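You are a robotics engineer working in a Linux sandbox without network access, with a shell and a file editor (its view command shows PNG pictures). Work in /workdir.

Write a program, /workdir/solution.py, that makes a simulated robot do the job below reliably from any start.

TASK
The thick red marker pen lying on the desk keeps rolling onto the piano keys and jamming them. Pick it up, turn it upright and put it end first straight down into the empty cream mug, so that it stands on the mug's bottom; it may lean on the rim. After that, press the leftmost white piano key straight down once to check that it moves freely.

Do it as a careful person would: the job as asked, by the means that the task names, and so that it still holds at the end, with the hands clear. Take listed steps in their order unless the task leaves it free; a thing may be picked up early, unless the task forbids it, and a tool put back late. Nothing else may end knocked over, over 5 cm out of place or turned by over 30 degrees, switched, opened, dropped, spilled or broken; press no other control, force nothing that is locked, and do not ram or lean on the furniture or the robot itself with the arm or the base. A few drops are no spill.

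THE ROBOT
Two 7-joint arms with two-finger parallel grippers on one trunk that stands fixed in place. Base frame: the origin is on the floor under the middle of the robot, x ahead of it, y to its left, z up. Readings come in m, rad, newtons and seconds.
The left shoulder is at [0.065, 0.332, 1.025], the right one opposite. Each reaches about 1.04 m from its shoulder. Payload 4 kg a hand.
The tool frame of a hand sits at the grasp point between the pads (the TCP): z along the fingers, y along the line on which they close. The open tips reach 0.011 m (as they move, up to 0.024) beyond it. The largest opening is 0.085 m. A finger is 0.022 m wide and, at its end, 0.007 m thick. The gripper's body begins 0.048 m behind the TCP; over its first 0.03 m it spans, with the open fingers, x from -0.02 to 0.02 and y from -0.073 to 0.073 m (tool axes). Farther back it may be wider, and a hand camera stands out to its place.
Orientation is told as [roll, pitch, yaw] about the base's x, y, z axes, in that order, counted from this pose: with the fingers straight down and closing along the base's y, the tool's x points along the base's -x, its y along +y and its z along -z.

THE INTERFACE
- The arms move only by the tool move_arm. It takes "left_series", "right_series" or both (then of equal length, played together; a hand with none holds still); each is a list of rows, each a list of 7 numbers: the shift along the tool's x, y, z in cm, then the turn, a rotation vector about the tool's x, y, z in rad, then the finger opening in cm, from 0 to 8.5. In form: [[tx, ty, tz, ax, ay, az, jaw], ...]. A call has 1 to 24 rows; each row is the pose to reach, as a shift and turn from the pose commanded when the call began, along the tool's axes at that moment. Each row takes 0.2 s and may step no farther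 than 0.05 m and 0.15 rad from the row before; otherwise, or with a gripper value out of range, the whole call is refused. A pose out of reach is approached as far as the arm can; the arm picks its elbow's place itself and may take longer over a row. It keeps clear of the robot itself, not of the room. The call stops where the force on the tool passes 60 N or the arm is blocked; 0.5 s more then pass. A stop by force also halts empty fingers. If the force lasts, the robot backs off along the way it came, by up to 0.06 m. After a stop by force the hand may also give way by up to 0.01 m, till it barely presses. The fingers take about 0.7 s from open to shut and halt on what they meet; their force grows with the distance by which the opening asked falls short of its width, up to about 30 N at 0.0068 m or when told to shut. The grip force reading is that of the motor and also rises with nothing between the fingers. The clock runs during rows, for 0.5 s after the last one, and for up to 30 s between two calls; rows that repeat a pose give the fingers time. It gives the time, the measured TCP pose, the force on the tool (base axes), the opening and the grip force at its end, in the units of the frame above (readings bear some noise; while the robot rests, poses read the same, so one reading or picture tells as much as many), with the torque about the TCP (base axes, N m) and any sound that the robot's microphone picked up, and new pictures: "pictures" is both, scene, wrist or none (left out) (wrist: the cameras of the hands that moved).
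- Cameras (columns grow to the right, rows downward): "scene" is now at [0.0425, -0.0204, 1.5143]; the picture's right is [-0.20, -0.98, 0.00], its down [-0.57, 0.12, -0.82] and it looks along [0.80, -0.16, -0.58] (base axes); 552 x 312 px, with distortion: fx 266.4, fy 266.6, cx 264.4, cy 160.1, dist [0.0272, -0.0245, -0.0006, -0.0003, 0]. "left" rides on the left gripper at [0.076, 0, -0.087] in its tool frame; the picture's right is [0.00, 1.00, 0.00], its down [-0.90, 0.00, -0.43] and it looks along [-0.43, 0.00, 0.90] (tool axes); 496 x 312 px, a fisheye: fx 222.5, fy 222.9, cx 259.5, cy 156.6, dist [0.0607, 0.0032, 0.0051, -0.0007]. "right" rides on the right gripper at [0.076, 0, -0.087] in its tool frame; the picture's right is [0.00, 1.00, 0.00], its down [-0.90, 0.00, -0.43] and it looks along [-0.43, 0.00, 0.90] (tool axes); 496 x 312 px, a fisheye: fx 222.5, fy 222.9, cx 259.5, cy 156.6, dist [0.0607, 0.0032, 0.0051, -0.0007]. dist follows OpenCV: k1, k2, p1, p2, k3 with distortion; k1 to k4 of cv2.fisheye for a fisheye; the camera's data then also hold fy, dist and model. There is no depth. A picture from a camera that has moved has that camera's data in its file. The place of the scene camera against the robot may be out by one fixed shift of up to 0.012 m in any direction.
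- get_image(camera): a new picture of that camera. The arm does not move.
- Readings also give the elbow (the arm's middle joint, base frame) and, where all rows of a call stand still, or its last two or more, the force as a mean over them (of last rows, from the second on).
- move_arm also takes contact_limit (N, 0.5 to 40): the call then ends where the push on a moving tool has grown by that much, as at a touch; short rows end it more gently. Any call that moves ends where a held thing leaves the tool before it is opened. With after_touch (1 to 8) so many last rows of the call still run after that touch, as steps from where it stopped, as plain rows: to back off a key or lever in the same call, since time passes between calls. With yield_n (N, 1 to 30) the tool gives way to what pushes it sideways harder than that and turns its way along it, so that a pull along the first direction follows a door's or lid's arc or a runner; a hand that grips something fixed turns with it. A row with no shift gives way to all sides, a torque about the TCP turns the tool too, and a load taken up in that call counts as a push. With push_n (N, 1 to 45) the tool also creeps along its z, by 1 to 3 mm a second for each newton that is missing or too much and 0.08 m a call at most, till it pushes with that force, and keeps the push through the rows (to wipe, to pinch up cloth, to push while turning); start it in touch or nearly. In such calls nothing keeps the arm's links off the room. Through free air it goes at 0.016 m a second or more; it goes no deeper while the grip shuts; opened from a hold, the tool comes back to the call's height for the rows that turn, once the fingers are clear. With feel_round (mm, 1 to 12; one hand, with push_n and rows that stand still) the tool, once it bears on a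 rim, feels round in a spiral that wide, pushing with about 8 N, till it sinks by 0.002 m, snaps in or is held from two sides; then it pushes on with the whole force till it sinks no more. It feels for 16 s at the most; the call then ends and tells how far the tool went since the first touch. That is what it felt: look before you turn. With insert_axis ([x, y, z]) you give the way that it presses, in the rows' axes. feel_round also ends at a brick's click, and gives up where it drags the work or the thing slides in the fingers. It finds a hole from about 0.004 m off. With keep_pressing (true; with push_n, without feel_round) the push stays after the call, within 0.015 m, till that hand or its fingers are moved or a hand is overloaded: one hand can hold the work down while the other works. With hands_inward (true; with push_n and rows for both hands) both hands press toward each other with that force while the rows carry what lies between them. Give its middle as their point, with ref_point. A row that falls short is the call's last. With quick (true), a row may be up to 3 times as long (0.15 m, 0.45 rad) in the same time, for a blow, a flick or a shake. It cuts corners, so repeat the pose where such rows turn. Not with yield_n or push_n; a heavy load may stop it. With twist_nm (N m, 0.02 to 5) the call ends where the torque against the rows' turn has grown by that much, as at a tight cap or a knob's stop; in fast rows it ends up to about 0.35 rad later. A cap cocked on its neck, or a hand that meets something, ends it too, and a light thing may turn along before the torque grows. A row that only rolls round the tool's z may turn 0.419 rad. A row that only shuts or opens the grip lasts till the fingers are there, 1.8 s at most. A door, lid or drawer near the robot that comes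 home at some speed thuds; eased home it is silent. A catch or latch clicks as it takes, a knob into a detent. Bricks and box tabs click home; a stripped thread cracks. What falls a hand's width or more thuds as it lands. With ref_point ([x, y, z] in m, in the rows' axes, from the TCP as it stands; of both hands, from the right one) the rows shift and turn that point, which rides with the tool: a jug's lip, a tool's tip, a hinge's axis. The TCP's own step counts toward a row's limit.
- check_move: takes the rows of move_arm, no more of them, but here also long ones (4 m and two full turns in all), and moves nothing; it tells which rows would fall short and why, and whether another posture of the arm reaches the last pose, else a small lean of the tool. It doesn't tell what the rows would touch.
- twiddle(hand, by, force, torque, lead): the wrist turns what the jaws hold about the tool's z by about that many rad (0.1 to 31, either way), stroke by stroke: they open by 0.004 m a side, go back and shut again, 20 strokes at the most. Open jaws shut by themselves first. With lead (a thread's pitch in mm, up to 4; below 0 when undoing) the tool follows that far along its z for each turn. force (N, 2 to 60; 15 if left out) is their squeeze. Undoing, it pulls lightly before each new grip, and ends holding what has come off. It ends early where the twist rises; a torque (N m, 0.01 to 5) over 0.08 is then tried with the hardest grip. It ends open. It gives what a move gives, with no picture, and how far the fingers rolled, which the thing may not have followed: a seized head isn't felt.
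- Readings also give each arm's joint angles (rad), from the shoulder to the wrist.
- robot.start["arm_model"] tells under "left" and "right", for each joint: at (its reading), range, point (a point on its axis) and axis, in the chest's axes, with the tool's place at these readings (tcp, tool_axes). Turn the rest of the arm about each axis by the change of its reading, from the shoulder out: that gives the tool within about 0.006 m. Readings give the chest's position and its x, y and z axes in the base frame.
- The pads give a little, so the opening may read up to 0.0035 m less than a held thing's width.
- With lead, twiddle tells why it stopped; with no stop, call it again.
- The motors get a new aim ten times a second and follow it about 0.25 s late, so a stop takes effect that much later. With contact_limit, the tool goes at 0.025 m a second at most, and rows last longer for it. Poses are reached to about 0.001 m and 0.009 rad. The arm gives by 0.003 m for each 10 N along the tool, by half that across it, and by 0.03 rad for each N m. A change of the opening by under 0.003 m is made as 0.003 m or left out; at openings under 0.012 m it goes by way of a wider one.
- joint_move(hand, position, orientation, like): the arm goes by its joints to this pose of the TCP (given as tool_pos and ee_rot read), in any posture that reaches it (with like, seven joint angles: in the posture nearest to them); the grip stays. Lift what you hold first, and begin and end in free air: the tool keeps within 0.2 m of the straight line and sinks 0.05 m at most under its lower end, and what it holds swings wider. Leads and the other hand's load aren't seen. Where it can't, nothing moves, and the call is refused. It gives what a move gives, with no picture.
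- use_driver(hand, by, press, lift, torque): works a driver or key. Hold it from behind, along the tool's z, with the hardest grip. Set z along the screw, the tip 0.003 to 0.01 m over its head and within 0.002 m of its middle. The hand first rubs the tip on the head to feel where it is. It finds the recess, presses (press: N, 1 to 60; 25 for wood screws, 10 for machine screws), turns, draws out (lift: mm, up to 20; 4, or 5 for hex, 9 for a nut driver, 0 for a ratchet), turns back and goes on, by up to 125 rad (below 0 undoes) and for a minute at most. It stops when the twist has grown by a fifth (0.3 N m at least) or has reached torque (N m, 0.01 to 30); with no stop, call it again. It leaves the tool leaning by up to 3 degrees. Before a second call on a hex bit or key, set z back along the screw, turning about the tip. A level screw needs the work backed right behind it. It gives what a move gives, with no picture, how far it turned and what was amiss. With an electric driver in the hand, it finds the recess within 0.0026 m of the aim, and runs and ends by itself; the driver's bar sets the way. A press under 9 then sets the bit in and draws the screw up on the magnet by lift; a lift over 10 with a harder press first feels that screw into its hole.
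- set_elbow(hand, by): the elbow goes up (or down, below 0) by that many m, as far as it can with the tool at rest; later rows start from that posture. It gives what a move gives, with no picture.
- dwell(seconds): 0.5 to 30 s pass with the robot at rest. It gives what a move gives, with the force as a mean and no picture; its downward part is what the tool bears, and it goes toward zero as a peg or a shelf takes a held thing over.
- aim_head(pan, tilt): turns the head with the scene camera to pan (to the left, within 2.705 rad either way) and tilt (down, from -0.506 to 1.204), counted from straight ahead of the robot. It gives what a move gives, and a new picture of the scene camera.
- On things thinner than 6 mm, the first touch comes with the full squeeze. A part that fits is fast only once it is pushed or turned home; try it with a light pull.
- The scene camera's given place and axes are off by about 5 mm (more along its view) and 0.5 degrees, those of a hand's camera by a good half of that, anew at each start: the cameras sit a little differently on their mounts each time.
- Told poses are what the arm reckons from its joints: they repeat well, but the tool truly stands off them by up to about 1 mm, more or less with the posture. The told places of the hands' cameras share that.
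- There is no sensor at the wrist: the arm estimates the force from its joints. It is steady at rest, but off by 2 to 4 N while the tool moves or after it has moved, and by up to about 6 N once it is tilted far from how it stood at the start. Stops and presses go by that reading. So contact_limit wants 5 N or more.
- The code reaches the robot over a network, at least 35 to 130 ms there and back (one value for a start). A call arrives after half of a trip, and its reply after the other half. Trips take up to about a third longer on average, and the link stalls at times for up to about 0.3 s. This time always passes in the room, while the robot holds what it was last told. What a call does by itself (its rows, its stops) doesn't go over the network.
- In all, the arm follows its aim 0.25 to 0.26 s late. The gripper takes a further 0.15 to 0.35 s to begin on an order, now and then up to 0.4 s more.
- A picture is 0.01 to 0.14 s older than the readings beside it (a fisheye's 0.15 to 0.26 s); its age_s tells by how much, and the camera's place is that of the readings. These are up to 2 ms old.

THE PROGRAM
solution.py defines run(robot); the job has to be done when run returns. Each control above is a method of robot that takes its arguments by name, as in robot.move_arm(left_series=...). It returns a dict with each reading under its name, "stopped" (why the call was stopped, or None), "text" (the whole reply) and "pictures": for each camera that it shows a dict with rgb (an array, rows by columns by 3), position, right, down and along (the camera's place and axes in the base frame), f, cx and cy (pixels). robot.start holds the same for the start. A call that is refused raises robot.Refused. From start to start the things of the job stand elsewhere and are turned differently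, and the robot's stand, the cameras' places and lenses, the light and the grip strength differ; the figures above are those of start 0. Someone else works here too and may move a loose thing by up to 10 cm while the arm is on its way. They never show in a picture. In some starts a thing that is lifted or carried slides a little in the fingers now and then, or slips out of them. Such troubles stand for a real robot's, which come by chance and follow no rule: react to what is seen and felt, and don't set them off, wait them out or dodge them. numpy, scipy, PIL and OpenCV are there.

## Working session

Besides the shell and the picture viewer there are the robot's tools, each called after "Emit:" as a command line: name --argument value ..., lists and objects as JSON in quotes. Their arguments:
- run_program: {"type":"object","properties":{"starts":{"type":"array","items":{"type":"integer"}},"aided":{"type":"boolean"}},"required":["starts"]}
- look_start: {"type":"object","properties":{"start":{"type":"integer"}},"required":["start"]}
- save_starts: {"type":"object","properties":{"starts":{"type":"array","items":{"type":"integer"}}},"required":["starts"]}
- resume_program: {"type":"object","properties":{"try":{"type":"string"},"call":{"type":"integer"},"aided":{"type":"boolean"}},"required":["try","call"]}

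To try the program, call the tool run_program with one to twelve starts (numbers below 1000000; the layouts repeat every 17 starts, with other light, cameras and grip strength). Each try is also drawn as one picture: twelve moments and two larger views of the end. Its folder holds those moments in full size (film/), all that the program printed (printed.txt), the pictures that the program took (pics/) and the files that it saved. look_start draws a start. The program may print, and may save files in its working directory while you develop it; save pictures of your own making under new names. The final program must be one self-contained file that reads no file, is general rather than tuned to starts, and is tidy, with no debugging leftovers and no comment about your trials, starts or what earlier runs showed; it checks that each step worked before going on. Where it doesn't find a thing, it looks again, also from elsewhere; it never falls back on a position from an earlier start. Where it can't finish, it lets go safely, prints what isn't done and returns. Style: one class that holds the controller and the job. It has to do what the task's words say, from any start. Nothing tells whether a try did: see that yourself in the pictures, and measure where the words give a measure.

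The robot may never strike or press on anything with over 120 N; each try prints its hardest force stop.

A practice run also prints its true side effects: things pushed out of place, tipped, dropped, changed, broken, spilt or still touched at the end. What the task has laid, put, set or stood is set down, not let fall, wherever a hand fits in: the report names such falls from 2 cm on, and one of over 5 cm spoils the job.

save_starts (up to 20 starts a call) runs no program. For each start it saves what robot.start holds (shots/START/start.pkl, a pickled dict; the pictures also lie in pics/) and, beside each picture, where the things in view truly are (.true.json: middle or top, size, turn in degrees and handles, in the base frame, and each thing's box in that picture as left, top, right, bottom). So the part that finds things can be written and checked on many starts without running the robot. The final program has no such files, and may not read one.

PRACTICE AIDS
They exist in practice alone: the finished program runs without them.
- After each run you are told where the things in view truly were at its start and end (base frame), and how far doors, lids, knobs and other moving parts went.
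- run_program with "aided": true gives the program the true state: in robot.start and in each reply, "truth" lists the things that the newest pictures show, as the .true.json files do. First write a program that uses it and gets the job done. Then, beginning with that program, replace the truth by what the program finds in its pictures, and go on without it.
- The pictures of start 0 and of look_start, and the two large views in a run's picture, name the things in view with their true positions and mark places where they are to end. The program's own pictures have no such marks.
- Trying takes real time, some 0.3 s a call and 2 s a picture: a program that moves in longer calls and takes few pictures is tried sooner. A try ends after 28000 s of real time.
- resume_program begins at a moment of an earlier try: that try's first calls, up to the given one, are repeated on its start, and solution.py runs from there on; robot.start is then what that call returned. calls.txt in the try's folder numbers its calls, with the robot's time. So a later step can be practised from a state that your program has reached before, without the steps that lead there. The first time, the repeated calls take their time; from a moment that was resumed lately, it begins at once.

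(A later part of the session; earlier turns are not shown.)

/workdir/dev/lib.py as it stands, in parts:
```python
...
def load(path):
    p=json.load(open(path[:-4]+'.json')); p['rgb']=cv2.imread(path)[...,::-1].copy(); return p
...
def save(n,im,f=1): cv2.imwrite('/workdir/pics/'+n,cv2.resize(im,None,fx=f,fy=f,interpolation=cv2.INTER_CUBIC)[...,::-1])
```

```bash
cd /workdir; diff solution.py dev/final.py && echo same; ls runs | tail -20; cat solution.py
```

```text
same
010_start107
010_start108
010_start115
010_start116
011_start107
011_start114
011_start16
012_start107
012_start114
013_start106
013_start114
014_start1003
014_start1004
014_start1005
014_start1006
014_start1007
014_start1008
014_start1009
014_start1010
014_start1011
"""Stand the red marker pen in the cream mug, then press the leftmost white piano key once.

The left hand takes the pen near one end, turns it upright low over the desk and lowers it into
the mug until it feels the bottom. The right hand's camera watches, then that hand presses the key.
Things are found by fitting models of their shape and colour to the pictures. Lengths are in m.
"""
import itertools

import cv2
import numpy as np
from scipy.ndimage import map_coordinates
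from scipy.optimize import least_squares
from scipy.spatial.transform import Rotation

UP = np.array([0.0, 0.0, 1.0])
FLAT = np.array([1.0, 1.0, 0.0])
FINGERS_DOWN = np.diag([-1.0, 1.0, -1.0])

WRIST_TO_TCP, SHOULDER_TO_WRIST = 0.31, 0.712
JOINT_MARGINS = np.array([[0.15, 0.15, 0.15, 0.35, 0.15, 0.1, 0.15],
                          [0.15, 0.15, 0.15, 0.1, 0.15, 0.1, 0.15]])
PAD_HALF_WIDTH, PAD_THICKNESS = 0.011, 0.007
JAW_OPEN, JAW_AROUND_PEN = 0.085, 0.042

# Along the pen from its middle toward the cap: a red tail, a white barrel, the red cap.
PEN_END, PEN_RADIUS = 0.0675, 0.0087
BARREL_FROM, BARREL_TO = -0.0605, 0.0175
GRASP_FROM_END = 0.03

MUG_RADIUS, MUG_FOOT_RADIUS, MUG_HEIGHT, MUG_FLOOR = 0.04, 0.031, 0.096, 0.0065
HANDLE_ARC = np.array([[0.06, 0.083], [0.07, 0.068], [0.071, 0.048], [0.059, 0.028]])
CARRY_GAP = 0.025

# From the front left corner of a keyboard that begins with a C.
KEY_PITCH, KEY_FREE_LENGTH = 0.0235, 0.048
BLACK_KEYS = np.array([0.0208, 0.0488, 0.0908, 0.1168, 0.1438])

# Each lookout: the left hand's place, the right hand's place and bearing, and the head's pan.
LOOKOUTS = (((0.48, 0.33, 1.19), (0.46, -0.27, 1.26), 1.0, 0.1),
            ((0.55, 0.20, 1.25), (0.52, -0.18, 1.28), 0.9, 0.35),
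            ((0.52, 0.30, 1.30), (0.46, -0.22, 1.32), 0.5, -0.1))
DESK_HEIGHTS = np.arange(0.74, 1.07, 0.02)
PEN_MATCH, HELD_MATCH, STANDING_MATCH, MUG_MATCH, KEYS_MATCH = 0.42, 0.28, 0.45, 0.48, 0.6
TRIES = 12


def unit(v):
    v = np.asarray(v, float)
    return v / (np.linalg.norm(v, axis=-1, keepdims=True) + 1e-12)


def norm(v):
    return np.linalg.norm(v, axis=-1)


def dot(a, b):
    return (a * b).sum(-1, keepdims=True)


def heading(yaw):
    return np.stack([np.cos(yaw), np.sin(yaw), np.zeros_like(yaw)], -1)


def turn(vector):
    return Rotation.from_rotvec(vector).as_matrix()


def rotvec(matrix):
    return Rotation.from_matrix(matrix).as_rotvec()


def tool_axes(z, x_hint):
    z = unit(z)
    x = unit(x_hint - z * (x_hint @ z))
    return np.column_stack([x, np.cross(z, x), z])


def tip_reach(opening):
    """How far the fingertips, which swing on links, stand beyond the TCP."""
    return np.sqrt(0.0575 ** 2 - (opening / 2 - 0.0055) ** 2) - 0.033


def grid(*values):
    return np.stack(np.meshgrid(*values, indexing="ij"), -1).reshape(-1, len(values))


def climb(score, start, steps, halvings=4):
    """Pattern search for the top of a score that takes many parameter rows at once."""
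    moves = np.array(list(itertools.product((0, -1, 1), repeat=len(start)))) * steps
    best = np.array(start, float)
    for _ in range(60):
        values = score(best + moves)
        pick = int(values.argmax())
        best = best + moves[pick]
        if pick == 0:
            moves, halvings = moves / 2, halvings - 1
            if halvings < 0:
                break
    return best, float(values[pick])


def prepare(picture):
    """Add layers of redness and paleness; differences in them do not depend on the exposure."""
    smooth = cv2.GaussianBlur(np.asarray(picture["rgb"], np.float32), (0, 0), 0.6)
    r, g, b = np.moveaxis(np.log(smooth + 18), -1, 0)
    return dict(picture, eye=np.array(picture["position"], float),
                axes=np.array([picture["right"], picture["down"], picture["along"]], float),
                red=np.minimum(r - 2 * g + b, r - b), pale=np.log(smooth[..., 1:] + 8).mean(-1))


def project(view, points):
    x, y, z = np.moveaxis((points - view["eye"]) @ view["axes"].T, -1, 0)
    k = view["dist"]
    if view["model"] == "fisheye":
        r = np.hypot(x, y) + 1e-9
        angle = np.arctan2(r, z)
        gain = angle * np.polyval([k[3], k[2], k[1], k[0], 1], angle ** 2) / r
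        u, v = x * gain, y * gain
    else:
        x, y = x / np.maximum(z, 1e-3), y / np.maximum(z, 1e-3)
        r2 = np.minimum(x * x + y * y, 2.0)
        gain = np.polyval([k[4], k[1], k[0], 1], r2)
        u = x * gain + 2 * k[2] * x * y + k[3] * (r2 + 2 * x * x)
        v = y * gain + 2 * k[3] * x * y + k[2] * (r2 + 2 * y * y)
    return view["f"] * u + view["cx"], view["fy"] * v + view["cy"]


def rays(view, pixels):
    lens = np.array([[view["f"], 0, view["cx"]], [0, view["fy"], view["cy"]], [0, 0, 1.0]])
    undistort = cv2.fisheye.undistortPoints if view["model"] == "fisheye" else cv2.undistortPoints
    flat = undistort(np.asarray(pixels, float).reshape(-1, 1, 2), lens, np.array(view["dist"], float))
    return unit(np.column_stack([flat.reshape(-1, 2), np.ones(len(flat))]) @ view["axes"])


def sample(view, layer, points):
    u, v = project(view, points)
    return map_coordinates(view[layer], [v, u], order=1, mode="nearest")


def contrast(view, layer, inside, outside, full):
    """By how much a layer is higher inside than outside, from -0.5 to nearly 1 at `full`."""
    step = sample(view, layer, inside) - sample(view, layer, outside)
    return np.maximum(np.tanh(step / full), -0.5)


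def slide_to_height(view, points, z):
    """Move points along their lines of sight to a height."""
    sight = points - view["eye"]
    return view["eye"] + sight * ((z - view["eye"][2]) / sight[..., 2])[..., None]


def crossing(eyes, points):
    """Where the lines of sight to these points come closest; a near camera counts more."""
    sight = unit(points - eyes)
    across = (np.eye(3) - sight[:, None] * sight[..., None]) / norm(points - eyes)[:, None, None] ** 2
    return np.linalg.solve(across.sum(0), np.einsum("nij,nj->i", across, eyes))


def pen_match(view, middle, axis):
    """How well pens with these middles and axes (toward the cap) explain the picture."""
    def stations(along, radius=PEN_RADIUS):
        centre = middle[:, None] + axis[:, None] * np.asarray(along)[:, None]
        sight = unit(view["eye"] - centre)
        side = unit(np.cross(axis[:, None], sight))
        blur = np.maximum(0.0015, 1.2 * norm(view["eye"] - centre)[..., None] / view["f"])
        return centre, radius * np.cross(side, axis[:, None]), side, np.cross(sight, side), sight, blur

    def flanks(layer, along, full):
        centre, front, side, _, _, blur = stations(along)
        inner = np.maximum(1 - blur / PEN_RADIUS, 0.2)
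        surface = centre + front * np.sqrt(1 - inner ** 2)
        left, right = (contrast(view, layer, surface + way * side * inner * PEN_RADIUS,
                                centre + way * side * (PEN_RADIUS + 1.3 * blur), full).mean(1)
                       for way in (1, -1))
        return (left + right + np.minimum(left, right)) / 3

    def border(layer, along, way, full, is_end=False):
        centre, front, _, ahead, sight, blur = stations([along])
        if is_end:
            front = -0.85 * front * np.sign(dot(sight, axis[:, None]) * along)
        step = way * blur * ahead
        return contrast(view, layer, centre + front + step, centre + front - step, full)[:, 0]

    cap = flanks("red", np.linspace(BARREL_TO + 0.004, PEN_END - 0.006, 7), 0.5)
    barrel = flanks("pale", np.linspace(BARREL_FROM + 0.004, BARREL_TO - 0.004, 10), 0.8)
    tail = flanks("red", [0.002 - PEN_END], 0.5)
    borders = (border("red", BARREL_TO, 1, 0.6) + border("pale", BARREL_TO, -1, 0.9)
               + border("pale", BARREL_FROM, 1, 0.9) + border("red", PEN_END, -1, 0.6, True)
               + border("red", -PEN_END, 1, 0.6, True)) / 5
    return (cap + barrel + np.minimum(cap, barrel) + 1.5 * borders + 0.4 * tail) / 4.9


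def mug_match(view, feet, sharp):
    """How well the pale outline of mugs standing at these places explains the picture."""
    toward = unit((view["eye"] - feet) * FLAT)[:, None]
    side = np.cross(UP, toward)
    angle = np.linspace(-1.3, 1.3, 9)[:, None]
    near = toward * np.cos(angle) + side * np.sin(angle)
    wall = np.linspace(0.015, MUG_HEIGHT - 0.005, 7)[:, None] * UP
    parts = ((near * MUG_FOOT_RADIUS, near - UP),
             (-near * MUG_RADIUS + MUG_HEIGHT * UP, UP - near),
             (side * MUG_RADIUS + wall, side), (wall - side * MUG_RADIUS, -side))
    margin = np.maximum(0.003, 1.5 * norm(feet - view["eye"]) / view["f"])[:, None, None] if sharp else 0.009
    edges = []
    for offset, outward in parts:
        edge = feet[:, None] + offset
        sight = unit(view["eye"] - edge)
        step = margin * unit(outward - sight * dot(outward, sight))
        edges.append(contrast(view, "pale", edge - step, edge + step, 0.9).mean(1))
    body = sample(view, "pale", feet[:, None] + toward * MUG_RADIUS + wall[:5])
    return np.mean(edges, 0) - 0.5 * body.std(1)


def key_points(corners, yaws, back, right):
    """A mesh of points on the keys, `back` from their fronts and `right` of their left end."""
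    away = heading(yaws)[:, None]
    mesh = grid(back, right)
    return corners[:, None] + away * mesh[:, :1] + np.cross(away, UP) * mesh[:, 1:]


def band_match(view, corners, yaws):
    """How well a long white band with its front left corner here explains the picture."""
    def step(inside, outside):
        return contrast(view, "pale", key_points(corners, yaws, *inside),
                        key_points(corners, yaws, *outside), 0.9).mean(1)

    length = np.linspace(0.012, 0.25, 11)
    front = step(([0.004, 0.035], length), ([-0.015, -0.025], length))
    end = step(([0.01, 0.035], [0.004, 0.012, 0.035]), ([0.01, 0.035], [-0.004, -0.012, -0.035]))
    black = step(([0.035], BLACK_KEYS), ([0.065], BLACK_KEYS))
    return (front + end + black + 2 * np.minimum(front, end)) / 5


def keys_match(view, corners, yaws):
    """How well the single keys, with their gaps and the black keys, explain a close picture."""
    def step(inside, outside, full):
        return contrast(view, "pale", key_points(corners, yaws, *inside),
                        key_points(corners, yaws, *outside), full).mean(1)

    back = np.linspace(0.006, 0.04, 4)
    gaps = KEY_PITCH * np.arange(1, 8)
    lines = sum(step((back, gaps + way), (back, gaps), 0.25) for way in (-0.004, 0.004)) / 2
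    end = step((back, [0.002]), (back, [-0.001]), 0.9)
    black = sum(step(([KEY_FREE_LENGTH - gap], BLACK_KEYS), ([KEY_FREE_LENGTH + gap], BLACK_KEYS), 1.2)
                for gap in (0.0015, 0.005)) / 2
    return (lines + end + black) / 3


def fit_lying_pen(view, desk, around, within):
    """The best match of a pen lying in this part of a desk of this height: (match, middle, axis)."""
    _, _, stats, centroids = cv2.connectedComponentsWithStats((view["red"] > 0.3).astype(np.uint8))
    areas = stats[1:, cv2.CC_STAT_AREA]
    blobs = [i + 1 for i in np.argsort(-areas)[:10] if areas[i] >= 4]
    level = desk + PEN_RADIUS

    def score(rows):
        return pen_match(view, np.insert(rows[:, :2], 2, level, 1), heading(rows[:, 2]))

    seeds = []
    for ray in rays(view, centroids[blobs]) if blobs else []:
        red = slide_to_height(view, view["eye"] + ray, level)
        if ray[2] < -0.15 and norm((red - around) * FLAT) < within + PEN_END:
            yaw, back = grid(np.radians(np.arange(0, 360, 4.0)), [-0.064, 0.03, 0.037, 0.044, 0.051]).T
            rows = np.column_stack([(red - heading(yaw) * back[:, None])[:, :2], yaw])
            values = score(rows)
            seeds.append((values.max(), rows[values.argmax()]))
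    seeds.sort(key=lambda seed: -seed[0])
    fits = [climb(score, row, [0.003, 0.003, 0.04]) for _, row in seeds[:3]]
    row, match = max(fits, key=lambda fit: fit[1], default=(np.zeros(3), 0.0))
    return match, np.append(row[:2], level), heading(row[2])


def fit_mug(views, heights):
    """The best match of a mug standing at one of these heights: (match, middle of its foot)."""
    def score(feet, sharp):
        return np.mean([mug_match(view, feet, sharp) for view in views], 0)

    feet = grid(np.arange(0.4, 1.15, 0.012), np.arange(-0.3, 0.55, 0.012), heights)
    values, fits = score(feet, False), []
    for _ in range(3):
        seed = feet[values.argmax()]
        values[norm(feet - seed) < 0.06] = -1
        fits.append(climb(lambda rows: score(rows, True), seed, [0.005, 0.005, 0.005 * (len(heights) > 1)]))
    foot, match = max(fits, key=lambda fit: fit[1])
    return match, foot


def fit_handle(sightings):
    """The direction in which the mug's handle looks pale from every side."""
    ways = heading(np.radians(np.arange(0, 360, 6.0)))
    arcs = ways[:, None] * HANDLE_ARC[:, :1] + UP * HANDLE_ARC[:, 1:]
    votes = np.zeros(len(ways))
    for view, foot in sightings:
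        pale = sample(view, "pale", foot + arcs)
        dark, body = np.percentile(pale, 15), sample(view, "pale", foot + UP * 0.05 + 0 * ways[:1])
        votes += np.clip((pale - dark) / np.maximum(0.7 * (body - dark), 0.2), 0, 1).mean(1)
    return ways[votes.argmax()]


def fit_band(views, heights):
    """The best match of the row of white keys at one of these heights: (match, corner, yaw)."""
    def score(rows):
        return np.mean([band_match(view, rows[:, :3], rows[:, 3]) for view in views], 0)

    rows = grid(np.arange(0.25, 0.75, 0.012), np.arange(-0.4, 0.25, 0.008), heights, [-0.12, 0, 0.12])
    row, match = climb(score, rows[score(rows).argmax()], [0.005, 0.004, 0.005 * (len(heights) > 1), 0.04])
    return match, row[:3], row[3]


def fit_keys(view, corner, yaw, height_range):
    """Refine the keys' corner in a close picture; their pitch tells the height."""
    def corners(rows):
        return slide_to_height(view, corner + np.insert(rows[:, :2], 2, 0, 1), corner[2] + rows[:, 3])

    def score(rows):
        return keys_match(view, corners(rows), yaw + rows[:, 2])

    rows = grid(np.arange(-0.008, 0.0121, 0.004), np.arange(-0.005, 0.0051, 0.001), [-0.03, 0, 0.03],
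                np.arange(-height_range, height_range + 0.001, 0.003))
    row, match = climb(score, rows[score(rows).argmax()], [0.002, 0.0006, 0.015, 0.002])
    return match, corners(row[None])[0], yaw + row[2]


def fit_held_pen(view, tcp, axes, end):
    """The pen between the pads, seen from the side: (match, free end, way to it), in tool axes."""
    def poses(rows):
        slide, depth, pitch = rows.T
        way = np.column_stack([-np.cos(pitch), 0 * pitch, np.sin(pitch)])
        return UP * depth[:, None] + way * slide[:, None], way

    def score(rows):
        middle, way = poses(rows)
        return pen_match(view, tcp + middle @ axes.T, end * way @ axes.T)
< truncated lines 356-598 >
...foot, view in fits])
        return bool(fits)

    def find_pen(self, views):
        """The lying pen's middle and the way to its cap."""
        fits = [fit_lying_pen(view, self.desk, self.shoulders["left"], 1.0) for view in views]
        fits = agreed(fits, 1.25 * PEN_MATCH)
        if not fits:
            raise RuntimeError("the pen is not seen")
        return max(fits, key=lambda fit: fit[0])[1:]

    def confirm_pen(self, middle, axis, desk):
        """The pen as the left hand's camera shows it from close by, if it is still there."""
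        match, seen, way = fit_lying_pen(*self.look("left"), desk, middle, 0.05)
        if match < PEN_MATCH or norm((seen - middle) * FLAT) > 0.03 or way @ axis < 0.97:
            raise RuntimeError("the pen does not lie where it was seen")
        return seen, way

    def watch_pen_and_mug(self):
        """Measure, from the side, where the mug is and how the pen sits in the fingers."""
        for bearing in (1.0, 0.75, 1.25):
            level = heading(bearing)
            self.swing("right", *self.in_reach(self.mug + UP * 0.37 - level * 0.24, pitched_axes(level, 0.4), "right"))
            side, scene = self.look("right", "scene")
            self.check_grip()
            match, tip, way = fit_held_pen(side, *self.pose("left"), self.pen_end)
            if self.find_mug([side, scene]) and match > HELD_MATCH:
                self.pen_tip, self.pen_way = tip, way
                return
        raise RuntimeError("the held pen and the mug are not seen together")

    def pen_stands_in_mug(self):
        """Look down into the mug from two sides."""
        views, outward = [], self.outward(self.mug)
        for aside in (-0.045, 0.045):
            place = self.mug + UP * 0.23 - outward * 0.045 + np.cross(UP, outward) * aside
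            self.swing("left", *self.in_reach(place, pitched_axes(self.outward(place), 0.55)))
            views += self.look("left")
        return standing_match(views, self.mug) > STANDING_MATCH

    # Planning

    def from_mug(self, position, axes, spheres):
        """Each sphere's level distance from the mug with its handle, and its height over the desk."""
        centres = position + spheres[:, :3] @ axes.T
        posts = self.mug + self.handle * np.array([[0], [0.045], [0.062]])
        aside = (norm((centres[:, None] - posts) * FLAT) - [MUG_RADIUS, 0.015, 0.015]).min(1)
        return aside - spheres[:, 3], centres[:, 2] - spheres[:, 3] - self.desk

    def approach_room(self, position, axes):
        """The least gap between the open hand and the mug on the way to a grasp."""
        gaps = [self.from_mug(*self.in_reach(position - axes[:, 2] * back, axes), hand_spheres(JAW_AROUND_PEN))
                for back in (0, 0.03, 0.06, 0.09)]
        return min(np.maximum(aside, height - MUG_HEIGHT).min() for aside, height in gaps)

    def plan_grasp(self, middle, axis):
        """Choose the free end (1: the cap), the hand's tilt and roll, and the arm's posture.

        The tilt becomes the hand's pitch at the mug, where it keeps the fingers off the rim.
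        The wrist should not lean out to the left, where the cameras see little.
        """
        leftward = np.cross(UP, self.outward(middle))
        options = []
        for tilt in np.radians([5, 10, 15, 20, 25, 30, 38]):
            if self.solve("left", self.mug + UP * 0.24, pitched_axes(self.outward(self.mug), tilt)) is None:
                continue
            for end, roll in itertools.product((1, -1), np.radians([0, -8, 8, -15, 15, -21, 21])):
                position, axes = grasp_pose(middle, end * axis, tilt, roll)
                room = self.approach_room(position, axes)
                stretch = norm(position + UP * CARRY_GAP - axes[:, 2] * WRIST_TO_TCP - self.shoulders["left"])
                cost = (2 * abs(tilt - 0.33) + 6 * abs(roll) + 150 * max(0.03 - room, 0)
                        + 3 * max(-axes[:, 2] @ leftward, 0) + 20 * max(stretch - 0.66, 0)
                        + 2 * sum(norm(position - place) < 0.02 for place in self.tried))
                if room > 0.003 and stretch < SHOULDER_TO_WRIST:
                    options.append((cost, end, tilt, roll))
        for _, end, tilt, roll in sorted(options):
            joints = self.solve("left", *grasp_pose(middle, end * axis, tilt, roll))
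            if joints is not None:
                return end, tilt, roll, joints
        raise RuntimeError("no grasp of the pen is in reach and clear of the mug")

    def over_mug(self):
        """The pose in which the held pen hangs upright just over the middle of the mug."""
        for lean in (0, 0.05, 0.1):
            axes = pitched_axes(self.outward(self.mug), np.arcsin(self.pen_way[2]) - lean)
            position = self.mug + UP * (MUG_HEIGHT + CARRY_GAP) - axes @ self.pen_tip
            if self.solve("left", position, axes) is not None:
                return position, axes
        raise RuntimeError("the pen sits so in the fingers that it cannot be held upright over the mug")

    def carry(self, position, axes, seed=None):
        """Bring the pen to a pose or just over it, low over the desk and over the mug where that is near.

        Room is left at the mug for a pen that sags in the fingers.
        """
        joints = self.solve("left", position, axes, seed)
        if joints is None:
            raise RuntimeError("the pen cannot be brought there")
        pen = self.pen_tip - self.pen_way * np.linspace(PEN_RADIUS, 2 * PEN_END - PEN_RADIUS, 8)[:, None]
        spheres = np.vstack([hand_spheres(2 * PEN_RADIUS), np.insert(pen, 3, PEN_RADIUS, 1)])
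        sagged = np.vstack([np.insert(pen @ turn([0, sag, 0]).T, 3, PEN_RADIUS, 1) for sag in (0.25, 0.5, 0.75)])
        gap = max(CARRY_GAP, min(self.from_mug(*pose, spheres)[1].min()
                                 for pose in (self.pose("left"), (position, axes))))
        places, frames = self.straight_way("left", position, axes, joints)
        for place, frame in zip(places, frames):
            aside, height = self.from_mug(place, frame, np.vstack([spheres, sagged]))
            place[2] += np.max(MUG_HEIGHT + CARRY_GAP - height, where=aside < CARRY_GAP,
                               initial=gap - height[:len(spheres)].min())
        rows_apart = np.abs(np.subtract.outer(range(len(places)), range(len(places))))
        places[:, 2] = (places[:, 2] - 0.015 * rows_apart).max(1)
        self.move("left", *map(self.in_reach, places, frames), step=0.02)

    # The job

    def pick(self, middle, axis):
        """Close in on the pen, feel for the desk on both sides of it, and grip it."""
        end, tilt, roll, joints = self.plan_grasp(middle, axis)

        def before_grasp(back):
            position, axes = grasp_pose(middle, end * axis, tilt, roll)
            if self.approach_room(position, axes) < 0:
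                raise RuntimeError("the mug is in the way of the grasp")
            return self.in_reach(position - axes[:, 2] * back, axes)

        self.tried.append(before_grasp(0)[0])
        position, axes = before_grasp(0.08)
        self.swing("left", *self.in_reach(position + UP * 0.08, axes), joints)
        self.jaws["left"] = JAW_AROUND_PEN
        for back in (0.08, 0.04):
            self.move("left", before_grasp(back))
            middle, axis = self.confirm_pen(middle, axis, self.desk)
        self.move("left", before_grasp(0.03))
        if not self.move("left", before_grasp(-0.025), step=0.0013, touch=7):
            raise RuntimeError("the fingers did not find the desk")
        position, axes = self.pose("left")
        felt = position[2] - fingertip_drop(axes, JAW_AROUND_PEN) + 0.0005
        self.move("left", (position - axes[:, 2] * 0.035, axes))
        if abs(felt - self.desk) > 0.02:
            raise RuntimeError("the fingers met something above the desk")
        middle, axis = self.confirm_pen(middle, axis, felt)
        self.desk, self.desk_felt = felt, True
        self.move("left", before_grasp(0.025))
        self.move("left", before_grasp(0), step=0.004, touch=9)
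        if norm(self.pose("left")[0] - before_grasp(0)[0]) > 0.005:
            raise RuntimeError("the fingers met something on the way to the pen")
        self.set_jaw("left", 0)
        if not 1.4 * PEN_RADIUS < self.readings["left_grip_width"] < 2.8 * PEN_RADIUS:
            self.set_jaw("left", JAW_AROUND_PEN)
            raise RuntimeError("the fingers did not close on the pen")
        position, axes = self.pose("left")
        self.grasp = position, axes, self.joints("left")
        self.pen_end, self.pen_way = end, np.array([-np.cos(tilt), 0, np.sin(tilt)])
        self.pen_tip = (middle + end * axis * PEN_END - position) @ axes * [1, 0, 1]

    def insert(self):
        """Turn the pen upright, lower it into the mug until it bears on the bottom, and let go."""
        self.find_mug(self.look("scene", "right"))
        for _ in range(6):
            self.carry(*self.over_mug())
            self.watch_pen_and_mug()
            position, axes = self.pose("left")
            if norm(self.tip_from_bottom() * FLAT) < 0.008 and axes[2] @ self.pen_way < -np.cos(0.14):
                if self.lower():
                    return self.let_go()
                self.move("left", (position, axes), step=0.01)
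        raise RuntimeError("the pen does not go down into the mug")

    def tip_from_bottom(self):
        position, axes = self.pose("left")
        return position + axes @ self.pen_tip - self.mug - UP * MUG_FLOOR

    def lower(self):
        """Lower the pen straight down, and tell whether its end has met the mug's bottom."""
        position, axes = self.pose("left")
        bottom = position - UP * self.tip_from_bottom()[2]
        if self.move("left", (bottom + UP * 0.025, axes), step=0.004, touch=8):
            return False
        self.find_mug(self.look("right", "scene"))
        if norm(self.tip_from_bottom() * FLAT) > MUG_RADIUS - 2 * PEN_RADIUS:
            return False
        return self.move("left", (bottom - UP * 0.02, axes), step=0.0015, touch=7)

    def let_go(self):
        """Take the push off the pen, open the fingers and draw them away from it."""
        position, axes = self.pose("left")
        self.move("left", (position + UP * 0.001, axes))
        self.set_jaw("left", JAW_AROUND_PEN + 0.008)
        self.move("left", self.in_reach(position + UP * 0.055 - axes[:, 2] * 0.03, axes), step=0.01)

    def clear_away(self):
        """Lay a pen that is still held back where it was taken, and raise the hand over everything."""
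        self.right_to_lookout()
        if self.holds_pen():
            position, axes, joints = self.grasp
            self.carry(position, axes, joints)
            self.move("left", (position - UP * 0.005, axes), step=0.0015, touch=7)
            self.let_go()
        position, axes = self.pose("left")
        if position[2] < self.desk + 0.2:
            rise = np.linspace(position, position * FLAT + UP * (self.desk + 0.21), 5)[1:]
            self.move("left", *(self.in_reach(place, axes) for place in rise))
        self.set_jaw("left", JAW_OPEN)

    def stand_pen_in_mug(self):
        """Look, pick and insert, from new lookouts if need be, until the pen is seen in the mug."""
        for attempt in range(TRIES):
            try:
                if self.desk is not None:
                    self.clear_away()
                if self.grasp and self.pen_stands_in_mug():
                    return True
                views = self.survey(attempt // 2 % len(LOOKOUTS))
                if not (self.find_desk(views) and self.find_mug(views)):
                    raise RuntimeError("the mug is not seen")
                self.pick(*self.find_pen(views))
                self.insert()
            except RuntimeError as setback:
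                print(f"Starting on the pen again: {setback}.")
        return False

    def aim_at_key(self, corner, yaw):
        """Bring the shut fingertips down to just over the leftmost key, by ever closer looks."""
        def over_key(height, right=KEY_PITCH / 2):
            axes = turn(UP * yaw) @ FINGERS_DOWN
            return corner + axes @ [-0.019, -right, -height - tip_reach(0)], axes

        self.set_jaw("right", 0)
        self.swing("right", *over_key(0.2))
        view, = self.look("right")
        match, corner, yaw = fit_band([view], [corner[2]])
        for height, right, height_range in ((0.2, KEY_PITCH / 2, 0.021), (0.1, 0.04, 0.009), (0.025, KEY_PITCH / 2, 0)):
            if match >= KEYS_MATCH:
                self.move("right", over_key(height, right), step=0.015)
                view, = self.look("right")
                match, corner, yaw = fit_keys(view, corner, yaw, height_range)
        if match < KEYS_MATCH:
            raise RuntimeError("the keys are not seen from close by")
        aim = over_key(0.025, KEY_PITCH / 2 + seam_offset(view, *self.pose("right")))
        self.move("right", aim)
        return aim

    def press_key(self):
        """Press the leftmost white key straight down, once, and tell whether it sounded."""
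        for lookout in range(len(LOOKOUTS)):
            try:
                match, corner, yaw = fit_band(self.survey(lookout)[:2], self.desk + np.arange(-0.12, 0.05, 0.02))
                if match < KEYS_MATCH:
                    raise RuntimeError("the keys are not seen")
                position, axes = self.aim_at_key(corner, yaw)
                break
            except RuntimeError as setback:
                print(f"Looking for the key again: {setback}.")
                self.raise_right_hand()
        else:
            return False
        self.readings["heard"] = ""
        for force in (6, 9):
            if "click" not in str(self.readings["heard"]):
                self.move("right", (position - UP * 0.06, axes), step=0.0018, touch=force)
        return "click" in str(self.readings["heard"])

    def raise_right_hand(self):
        position, axes = self.pose("right")
        if position[2] < self.desk + 0.2:
            self.move("right", (position + UP * 0.03, axes), step=0.008)
            self.move("right", (position * FLAT + UP * (self.desk + 0.21), axes))

    def do(self):
        left_to_do = ["the pen does not stand in the mug", "the leftmost key has not gone down"]
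        try:
            if self.stand_pen_in_mug():
                left_to_do.pop(0)
                if self.press_key():
                    left_to_do.pop(0)
        except RuntimeError as setback:
            print(f"Stopping: {setback}.")
        try:
            if self.desk is not None:
                self.raise_right_hand()
                self.clear_away()
        except RuntimeError as setback:
            left_to_do.append(f"the hands are not clear, as {setback}")
        print("Not done: " + "; ".join(left_to_do) if left_to_do else "Done: the pen is in the mug and the key moves.")


def run(robot):
    PenInMug(robot).do()
```

```bash
cd /workdir; sed -n 354,600p solution.py
```

```text
    groups = [[other for other in fits if norm(other[1] - fit[1]) < 0.035] for fit in fits]
    best = max(groups, key=lambda group: sum(fit[0] for fit in group))
    return best if sum(fit[0] for fit in best) > least else []


def standing_match(views, mug):
    """How well the views show a pen's red top, with its shaft going down through the mug's opening."""
    spots = grid(np.arange(-0.03, 0.031, 0.003), np.arange(-0.03, 0.031, 0.003), [0])
    spots = mug + spots[norm(spots) < 0.031]
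    opening = np.repeat(spots + UP * MUG_HEIGHT, len(spots[::3]), 0)
    foot = np.tile(spots[::3] + UP * MUG_FLOOR, (len(spots), 1))
    axis = unit(opening - foot)
    shaft = foot[:, None] + axis[:, None] * np.linspace(0.075, 0.105, 5)[:, None]
    matches = []
    for view in views:
        side = PEN_RADIUS * unit(np.cross(axis[:, None], view["eye"] - shaft))
        flanks = [np.maximum(*(contrast(view, layer, shaft + 0.5 * way * side, shaft + 1.5 * way * side, full)
                               for layer, full in (("red", 0.25), ("pale", 0.5)))).mean(1) for way in (1, -1)]
        matches += flanks + [2 * sample(view, "red", foot + axis * 2 * PEN_END) - 0.2]
    return np.min(matches, 0).max()


def hand_spheres(opening):
    """The fingers, gripper body, camera and wrist as rows of x, y, z, radius in tool axes."""
    tip, half = tip_reach(opening), opening / 2
    quarter = np.array([[0.008, half + 0.004, tip - 0.004, 0.004], [0.006, half + 0.007, tip - 0.022, 0.008],
                        [0.009, half + 0.024, tip - 0.051, 0.009], [0.009, 0.06, -0.075, 0.009],
                        [0.009, half / 2 + 0.043, tip / 2 - 0.061, 0.009]])
    camera = [[0.08, 0, -0.097, 0.032], [0.06, 0.03, -0.155, 0.025], [0.06, -0.03, -0.155, 0.025]]
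    wrist = grid([0], [0], np.arange(-0.095, -WRIST_TO_TCP, -0.04), [0.045])
    return np.vstack([quarter * [x, y, 1, 1] for x in (1, -1) for y in (1, -1)] + [camera, wrist])


def fingertip_drop(axes, opening):
    """How far the lowest corner of the fingertips lies below the TCP."""
    corners = grid([-PAD_HALF_WIDTH, PAD_HALF_WIDTH], np.array([-1, 1]) * (opening / 2 + PAD_THICKNESS),
                   [tip_reach(opening)])
    return -(corners @ axes[2]).min()


def grasp_pose(middle, free, tilt, roll):
    """The pose that takes a lying pen at the end opposite `free`, as deep as the desk allows."""
    axes = tool_axes(turn(free * roll) @ (free * np.sin(tilt) - UP * np.cos(tilt)), -free)
    above = fingertip_drop(axes, 2 * PEN_RADIUS) - PEN_RADIUS + 0.001
    return middle - free * (PEN_END - GRASP_FROM_END) + axes[:, 2] * above / axes[2, 2], axes


def pitched_axes(level, pitch):
    """Fingers along a level direction, but pitched down; the camera is on top."""
    return tool_axes(level * np.cos(pitch) - UP * np.sin(pitch), UP)


class PenInMug:
    """The arms' controller and the job. A step that has not worked raises RuntimeError."""

    def __init__(self, robot):
        self.robot = robot
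        self.readings = dict(robot.start)
        self.jaws = {"left": JAW_OPEN, "right": JAW_OPEN}
        self.shoulders = {hand: self.chain(hand, self.joints(hand))[2][1] for hand in self.jaws}
        self.desk = self.mug = self.handle = None
        self.desk_felt = False
        self.tried = []  # the places at which the hand has gone for the pen
        self.grasp = None  # the pose in which the pen was taken from the desk
        self.pen_end = None  # the held pen's free end: 1 for the cap, -1 for the tail
        self.pen_tip = self.pen_way = None  # that end's place and the way it points, in tool axes

    # The arms

    def call(self, control, **arguments):
        try:
            reply = getattr(self.robot, control)(**arguments)
        except self.robot.Refused as refusal:
            raise RuntimeError(f"{control} was refused: {refusal}") from None
        self.readings.update(reply)
        return reply

    def pose(self, hand):
        axes = Rotation.from_euler("xyz", self.readings[hand + "_ee_rot"]).as_matrix() @ FINGERS_DOWN
        return np.array(self.readings[hand + "_tool_pos"]), axes

    def joints(self, hand):
        return np.array(self.readings[hand + "_joint angles"])

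    def chain(self, hand, joints):
        """The TCP, the tool's axes and the joints' points and axes at these joint angles."""
        arm = self.robot.start["arm_model"][hand]
        place, frame = np.array(self.robot.start["chest position"]), np.eye(3)
        points, axes = [], []
        turns = turn(unit(arm["axis"]) * (joints - arm["at"])[:, None])
        for point, axis, turned in zip(np.array(arm["point"]), unit(arm["axis"]), turns):
            points.append(place + frame @ point)
            axes.append(frame @ axis)
            place, frame = points[-1] - frame @ turned @ point, frame @ turned
        return place + frame @ arm["tcp"], frame @ np.array(arm["tool_axes"]).T, np.array(points), np.array(axes)

    def solve(self, hand, position, axes, seed=None):
        """Joint angles for a pose, with the elbow up and away from the limits, or None."""
        arm = self.robot.start["arm_model"][hand]
        low, high = np.array(arm["range"]).T + JOINT_MARGINS * [[1], [-1]]
        ease = np.array([0, 0, 0.02, 0, 0.004, 0, 0.002])

        def errors(joints):
            tcp, tool = self.chain(hand, joints)[:2]
            return np.concatenate([10 * (tcp - position), 3 * rotvec(tool @ axes.T), ease * joints])

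        def slopes(joints):
            tcp, _, points, hinges = self.chain(hand, joints)
            return np.vstack([10 * np.cross(hinges, tcp - points).T, 3 * hinges.T, np.diag(ease)])

        out = position - self.shoulders[hand]
        bearing = np.arctan2(out[1], out[0]) * arm["axis"][0][2]
        seeds = [[bearing, 0.5, 0, 1.3, 0, 0.8, roll] for roll in (0, -2.3, 2.3)] if seed is None else [seed]
        fits = [least_squares(errors, np.clip(start, low + 1e-3, high - 1e-3), slopes, (low, high), max_nfev=40)
                for start in seeds]
        fits = [fit for fit in fits if norm(fit.fun[:6]) < 0.015 and abs(fit.x[2]) < 1.2]
        return min(fits, key=lambda fit: fit.cost).x if fits else None

    def outward(self, position):
        """The level direction from the left shoulder to a place."""
        return unit((position - self.shoulders["left"]) * FLAT)

    def in_reach(self, position, axes, hand="left"):
        """A pose, drawn level toward the shoulder if the arm is too short for it."""
        wrist = position - axes[:, 2] * WRIST_TO_TCP - self.shoulders[hand]
        excess = norm(wrist * FLAT) - np.sqrt(max(SHOULDER_TO_WRIST ** 2 - wrist[2] ** 2, 0))
        return position - unit(wrist * FLAT) * max(excess, 0), axes

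    def move(self, hand, *poses, step=0.025, touch=None):
        """Go straight through poses. With `touch` (N), stop at a contact and tell if there was one."""
        path = [self.pose(hand)]
        for position, axes in poses:
            start, frame = path[-1]
            spin = rotvec(axes @ frame.T)
            count = int(max(norm(position - start) / step, norm(spin) / 0.12)) + 1
            path += [(start + (position - start) * share, turn(spin * share) @ frame)
                     for share in np.arange(1, count + 1) / count]
        options = {"contact_limit": touch} if touch else {}
        for first in range(1, len(path), 24):
            start, frame = self.pose(hand)
            rows = [np.concatenate([100 * (position - start) @ frame, rotvec(frame.T @ axes),
                                    [100 * self.jaws[hand]]]).tolist() for position, axes in path[first:first + 24]]
            stopped = self.call("move_arm", **{hand + "_series": rows}, **options)["stopped"]
            self.check_grip()
            if stopped and touch:
                return True
            if stopped:
                raise RuntimeError(stopped)
        if norm(self.pose(hand)[0] - path[-1][0]) > 0.012:
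            raise RuntimeError(f"the {hand} hand fell short of its pose")
        return False

    def straight_way(self, hand, position, axes, joints):
        """Places on the line to a pose, and axes that turn as the joints would, so that none meets a limit."""
        start, now = self.pose(hand)[0], self.joints(hand)
        shares = np.linspace(0, 1, int(max(norm(position - start) / 0.008, np.abs(joints - now).sum() / 0.1)) + 2)
        frames = [self.chain(hand, now + (joints - now) * share)[1] for share in shares[:-1]] + [axes]
        return start + (position - start) * shares[:, None], frames

    def swing(self, hand, position, axes, seed=None):
        """Go to a pose through free air: by the joints, or straight where the robot refuses that."""
        if norm(self.pose(hand)[0] - position) < 0.005 and norm(rotvec(self.pose(hand)[1] @ axes.T)) < 0.03:
            return
        joints = self.solve(hand, position, axes, seed)
        if joints is None:
            raise RuntimeError(f"a pose is out of the {hand} hand's reach")
        orientation = Rotation.from_matrix(axes @ FINGERS_DOWN).as_euler("xyz")
        try:
            stopped = self.call("joint_move", hand=hand, position=position.tolist(),
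                                orientation=orientation.tolist(), like=joints.tolist())["stopped"]
        except RuntimeError:
            way = zip(*self.straight_way(hand, position, axes, joints))
            stopped = self.move(hand, *(self.in_reach(place, frame, hand) for place, frame in way))
        if stopped:
            raise RuntimeError(stopped)

    def set_jaw(self, hand, opening):
        self.jaws[hand] = opening
        self.call("move_arm", **{hand + "_series": [[0, 0, 0, 0, 0, 0, 100 * opening]] * 2})

    def holds_pen(self):
        return self.jaws["left"] == 0 and self.readings["left_grip_width"] > PEN_RADIUS

    def check_grip(self):
        if self.jaws["left"] == 0 and not self.holds_pen():
            self.jaws["left"] = JAW_AROUND_PEN
            raise RuntimeError("the pen has left the fingers")

    # Seeing

    def look(self, *cameras):
        return [prepare(self.call("get_image", camera=camera)["pictures"][camera]) for camera in cameras]

    def right_to_lookout(self, lookout=0):
        _, place, bearing, _ = LOOKOUTS[lookout]
        self.swing("right", np.array(place), pitched_axes(heading(bearing), 0.15))

    def survey(self, lookout):
        """Look at the desk from three sides, with both hands out of the way."""
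        place, _, _, pan = LOOKOUTS[lookout]
        self.swing("left", np.array(place), pitched_axes(self.outward(place), 0.45))
        self.right_to_lookout(lookout)
        self.call("aim_head", pan=pan, tilt=0.7)
        return self.look("left", "scene", "right")

    def find_desk(self, views):
        """Until the fingers have felt the desk, its height is that at which the views agree on the mug."""
        if not self.desk_felt:
            height = fit_mug(views, DESK_HEIGHTS)[1][2]
            fits = agreed([(*fit_mug([view], [height]), view["eye"]) for view in views], 2 * MUG_MATCH)
            if not fits:
                return False
            _, feet, eyes = map(np.array, zip(*fits))
            self.desk = crossing(eyes, feet + UP * MUG_HEIGHT / 2)[2] - MUG_HEIGHT / 2
        return True

    def find_mug(self, views):
        """Update the mug's place and its handle's, and tell whether it was seen."""
        fits = agreed([(*fit_mug([view], [self.desk]), view) for view in views], 1.25 * MUG_MATCH)
        if fits:
            weights = [(match / norm(foot - view["eye"])) ** 2 for match, foot, view in fits]
            self.mug = np.average([foot for _, foot, _ in fits], 0, weights)
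            self.handle = fit_handle([(view, foot) for _, foot, view in fits])
        return bool(fits)

    def find_pen(self, views):
        """The lying pen's middle and the way to its cap."""
        fits = [fit_lying_pen(view, self.desk, self.shoulders["left"], 1.0) for view in views]
        fits = agreed(fits, 1.25 * PEN_MATCH)
        if not fits:
            raise RuntimeError("the pen is not seen")
        return max(fits, key=lambda fit: fit[0])[1:]

    def confirm_pen(self, middle, axis, desk):
        """The pen as the left hand's camera shows it from close by, if it is still there."""
        match, seen, way = fit_lying_pen(*self.look("left"), desk, middle, 0.05)
        if match < PEN_MATCH or norm((seen - middle) * FLAT) > 0.03 or way @ axis < 0.97:
            raise RuntimeError("the pen does not lie where it was seen")
        return seen, way

    def watch_pen_and_mug(self):
        """Measure, from the side, where the mug is and how the pen sits in the fingers."""
        for bearing in (1.0, 0.75, 1.25):
            level = heading(bearing)
            self.swing("right", *self.in_reach(self.mug + UP * 0.37 - level * 0.24, pitched_axes(level, 0.4), "right"))
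            side, scene = self.look("right", "scene")
            self.check_grip()
```

```bash
cd /workdir; ls runs/014_start1009 runs/014_start1009/pics | tr '\n' ' '; echo; cat runs/014_start1009/printed.txt; tail -15 runs/014_start1009/calls.txt | cut -c1-300; echo; ls runs/014_start1010/pics | tr '\n' ' '; cat runs/014_start1010/printed.txt; cat dev/lib.py
```

```text
runs/014_start1009: calls.txt film film.png pics printed.txt solution.py  runs/014_start1009/pics: 000_left.json 000_left.png 000_right.json 000_right.png 000_scene.json 000_scene.png 004_scene.json 004_scene.png 005_left.json 005_left.png 006_scene.json 006_scene.png 007_right.json 007_right.png 011_left.json 011_left.png 013_left.json 013_left.png 019_left.json 019_left.png 024_scene.json 024_scene.png 025_right.json 025_right.png 031_right.json 031_right.png 032_scene.json 032_scene.png 035_right.json 035_right.png 037_scene.json 037_scene.png 040_right.json 040_right.png 041_scene.json 041_scene.png 053_left.json 053_left.png 055_left.json 055_left.png 058_scene.json 058_scene.png 059_left.json 059_left.png 060_scene.json 060_scene.png 061_right.json 061_right.png 065_right.json 065_right.png 068_right.json 068_right.png 070_right.json 070_right.png 072_right.json 072_right.png 
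Done: the pen is in the mug and the key moves.
50 104.4 s move_arm
51 109.3 s joint_move
52 109.3 s get_image
53 110.3 s move_arm
54 110.3 s get_image
55 112.5 s move_arm
56 112.6 s get_image
57 114.5 s move_arm
58 114.5 s get_image
59 115.4 s move_arm
60 120.0 s move_arm
61 121.3 s move_arm
62 123.7 s move_arm
63 128.5 s joint_move
64 129.5 s move_arm

000_left.json 000_left.png 000_right.json 000_right.png 000_scene.json 000_scene.png 004_scene.json 004_scene.png 005_left.json 005_left.png 006_scene.json 006_scene.png 007_right.json 007_right.png 011_left.json 011_left.png 013_left.json 013_left.png 019_left.json 019_left.png 024_scene.json 024_scene.png 025_right.json 025_right.png 031_right.json 031_right.png 032_scene.json 032_scene.png 035_right.json 035_right.png 036_scene.json 036_scene.png 048_left.json 048_left.png 050_left.json 050_left.png 053_scene.json 053_scene.png 054_left.json 054_left.png 055_scene.json 055_scene.png 056_right.json 056_right.png 060_right.json 060_right.png 063_right.json 063_right.png 067_scene.json 067_scene.png 068_left.json 068_left.png 069_scene.json 069_scene.png 070_right.json 070_right.png 074_right.json 074_right.png 076_right.json 076_right.png 078_right.json 078_right.png 080_right.json 080_right.png Looking for the key again: the keys are not seen from close by.
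Done: the pen is in the mug and the key moves.
import json,pickle,numpy as np,cv2
class Cam:
    def __init__(s,p):
        s.rgb=p.get('rgb'); s.o=np.array(p['position'],float)
        s.R=np.array([p['right'],p['down'],p['along']],float)
        s.K=np.array([[p['f'],0,p['cx']],[0,p.get('fy',p['f']),p['cy']],[0,0,1.]])
        s.d=np.array(p['dist'],float); s.fish=p['model']=='fisheye'
    def px(s,P):
        P=np.asarray(P,float); q=(P-s.o)@s.R.T
        x,y,z=q[...,0],q[...,1],q[...,2]
        if s.fish:
            r=np.hypot(x,y)+1e-12; t=np.arctan2(r,z); k=s.d
            td=t*(1+k[0]*t**2+k[1]*t**4+k[2]*t**6+k[3]*t**8)
            u,v=x/r*td,y/r*td
        else:
            z=np.maximum(z,1e-3); x,y=x/z,y/z; r2=np.minimum(x*x+y*y,2); k=s.d
            g=1+k[0]*r2+k[1]*r2**2+k[4]*r2**3
            u=x*g+2*k[2]*x*y+k[3]*(r2+2*x*x); v=y*g+k[2]*(r2+2*y*y)+2*k[3]*x*y
        return np.stack([u*s.K[0,0]+s.K[0,2],v*s.K[1,1]+s.K[1,2]],-1)
    def ray(s,uv):
        a=np.asarray(uv,float).reshape(-1,1,2)
        n=(cv2.fisheye.undistortPoints(a,s.K,s.d) if s.fish else cv2.undistortPoints(a,s.K,s.d)).reshape(-1,2)
        d=np.c_[n,np.ones(len(n))]@s.R; d/=np.linalg.norm(d,axis=1)[:,None]
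        return d.reshape(np.shape(uv)[:-1]+(3,))
    def on(s,uv,z):
        d=s.ray(uv); return s.o+d*((z-s.o[2])/d[...,2])[...,None]
    def ortho(s,z,x0,x1,y0,y1,r):
        X,Y=np.meshgrid(np.arange(x1,x0,-r),np.arange(y1,y0,-r),indexing='ij')
        uv=s.px(np.stack([X,Y,X*0+z],-1)).astype(np.float32)
        return cv2.remap(s.rgb,uv[...,0],uv[...,1],cv2.INTER_CUBIC)
def tri(cs,uvs):
    A=np.zeros((3,3));b=np.zeros(3)
    for c,uv in zip(cs,uvs):
        d=c.ray(uv);M=np.eye(3)-np.outer(d,d);A+=M;b+=M@c.o
    return np.linalg.solve(A,b)
def start(s): return pickle.load(open(f'/workdir/shots/{s}/start.pkl','rb'))
def truth(s):
    th={}
    for c in ['scene','left','right']:
        for t in json.load(open(f'/workdir/shots/{s}/pics/000_{c}.true.json'))['things']: th[t['name']]=t
    return th
def load(path):
    p=json.load(open(path[:-4]+'.json')); p['rgb']=cv2.imread(path)[...,::-1].copy(); return p
def gam(im,g=.6): return (255*(im/255.)**g).astype(np.uint8)
def save(n,im,f=1): cv2.imwrite('/workdir/pics/'+n,cv2.resize(im,None,fx=f,fy=f,interpolation=cv2.INTER_CUBIC)[...,::-1])
```

```bash
cd /workdir; sed -n 325,354p solution.py; cat runs/014_start1009/calls.txt | head -5; cd dev; python -c "
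from lib import *
import numpy as np
r='/workdir/runs/014_start1009/pics/'
a=[load(r+f'{n}_right.png')['rgb'] for n in ['065','068','070','072']]
save('z.png',np.vstack([np.hstack(a[:2]),np.hstack(a[2:])]),1.6)
r='/workdir/runs/014_start1010/pics/'
a=[load(r+f'{n}_right.png')['rgb'] for n in ['060','063','074','076','078','080']]
save('z2.png',np.vstack([np.hstack(a[:2]),np.hstack(a[2:4]),np.hstack(a[4:])]),1.3)
"
```

```text
    """The pen between the pads, seen from the side: (match, free end, way to it), in tool axes."""
    def poses(rows):
        slide, depth, pitch = rows.T
        way = np.column_stack([-np.cos(pitch), 0 * pitch, np.sin(pitch)])
        return UP * depth[:, None] + way * slide[:, None], way

    def score(rows):
        middle, way = poses(rows)
        return pen_match(view, tcp + middle @ axes.T, end * way @ axes.T)

    rows = grid(np.arange(0.015, 0.07, 0.003), np.arange(0.008, 0.03, 0.003), np.arange(-0.3, 1.6, 0.03))
    fits = [climb(score, rows[i], [0.002, 0.002, 0.02]) for i in np.argsort(-score(rows))[:4]]
    row, match = max(fits, key=lambda fit: fit[1])
    (middle,), (way,) = poses(row[None])
    return match, middle + way * PEN_END, way


def seam_offset(view, tcp, axes):
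    """How far sideways the camera shows the seam of the shut pads, which truly is at the TCP."""
    offsets = np.arange(-0.005, 0.0051, 0.0001)
    line = grid([PAD_HALF_WIDTH], offsets, np.linspace(-0.008, 0.018, 12)).reshape(len(offsets), -1, 3)
    seam = tcp + line @ axes.T
    match = np.minimum(*(contrast(view, "pale", seam + way * axes[:, 1], seam, 1.0).mean(1)
                         for way in (-0.0025, 0.0025)))
    return offsets[match.argmax()] if match.max() > 0.08 else 0.0


def agreed(fits, least):
    """Of (match, place, ...) fits from several views, those that show the same place."""
    groups = [[other for other in fits if norm(other[1] - fit[1]) < 0.035] for fit in fits]
1 8.1 s joint_move
2 12.9 s joint_move
3 14.1 s aim_head
4 14.2 s get_image
5 14.2 s get_image
```

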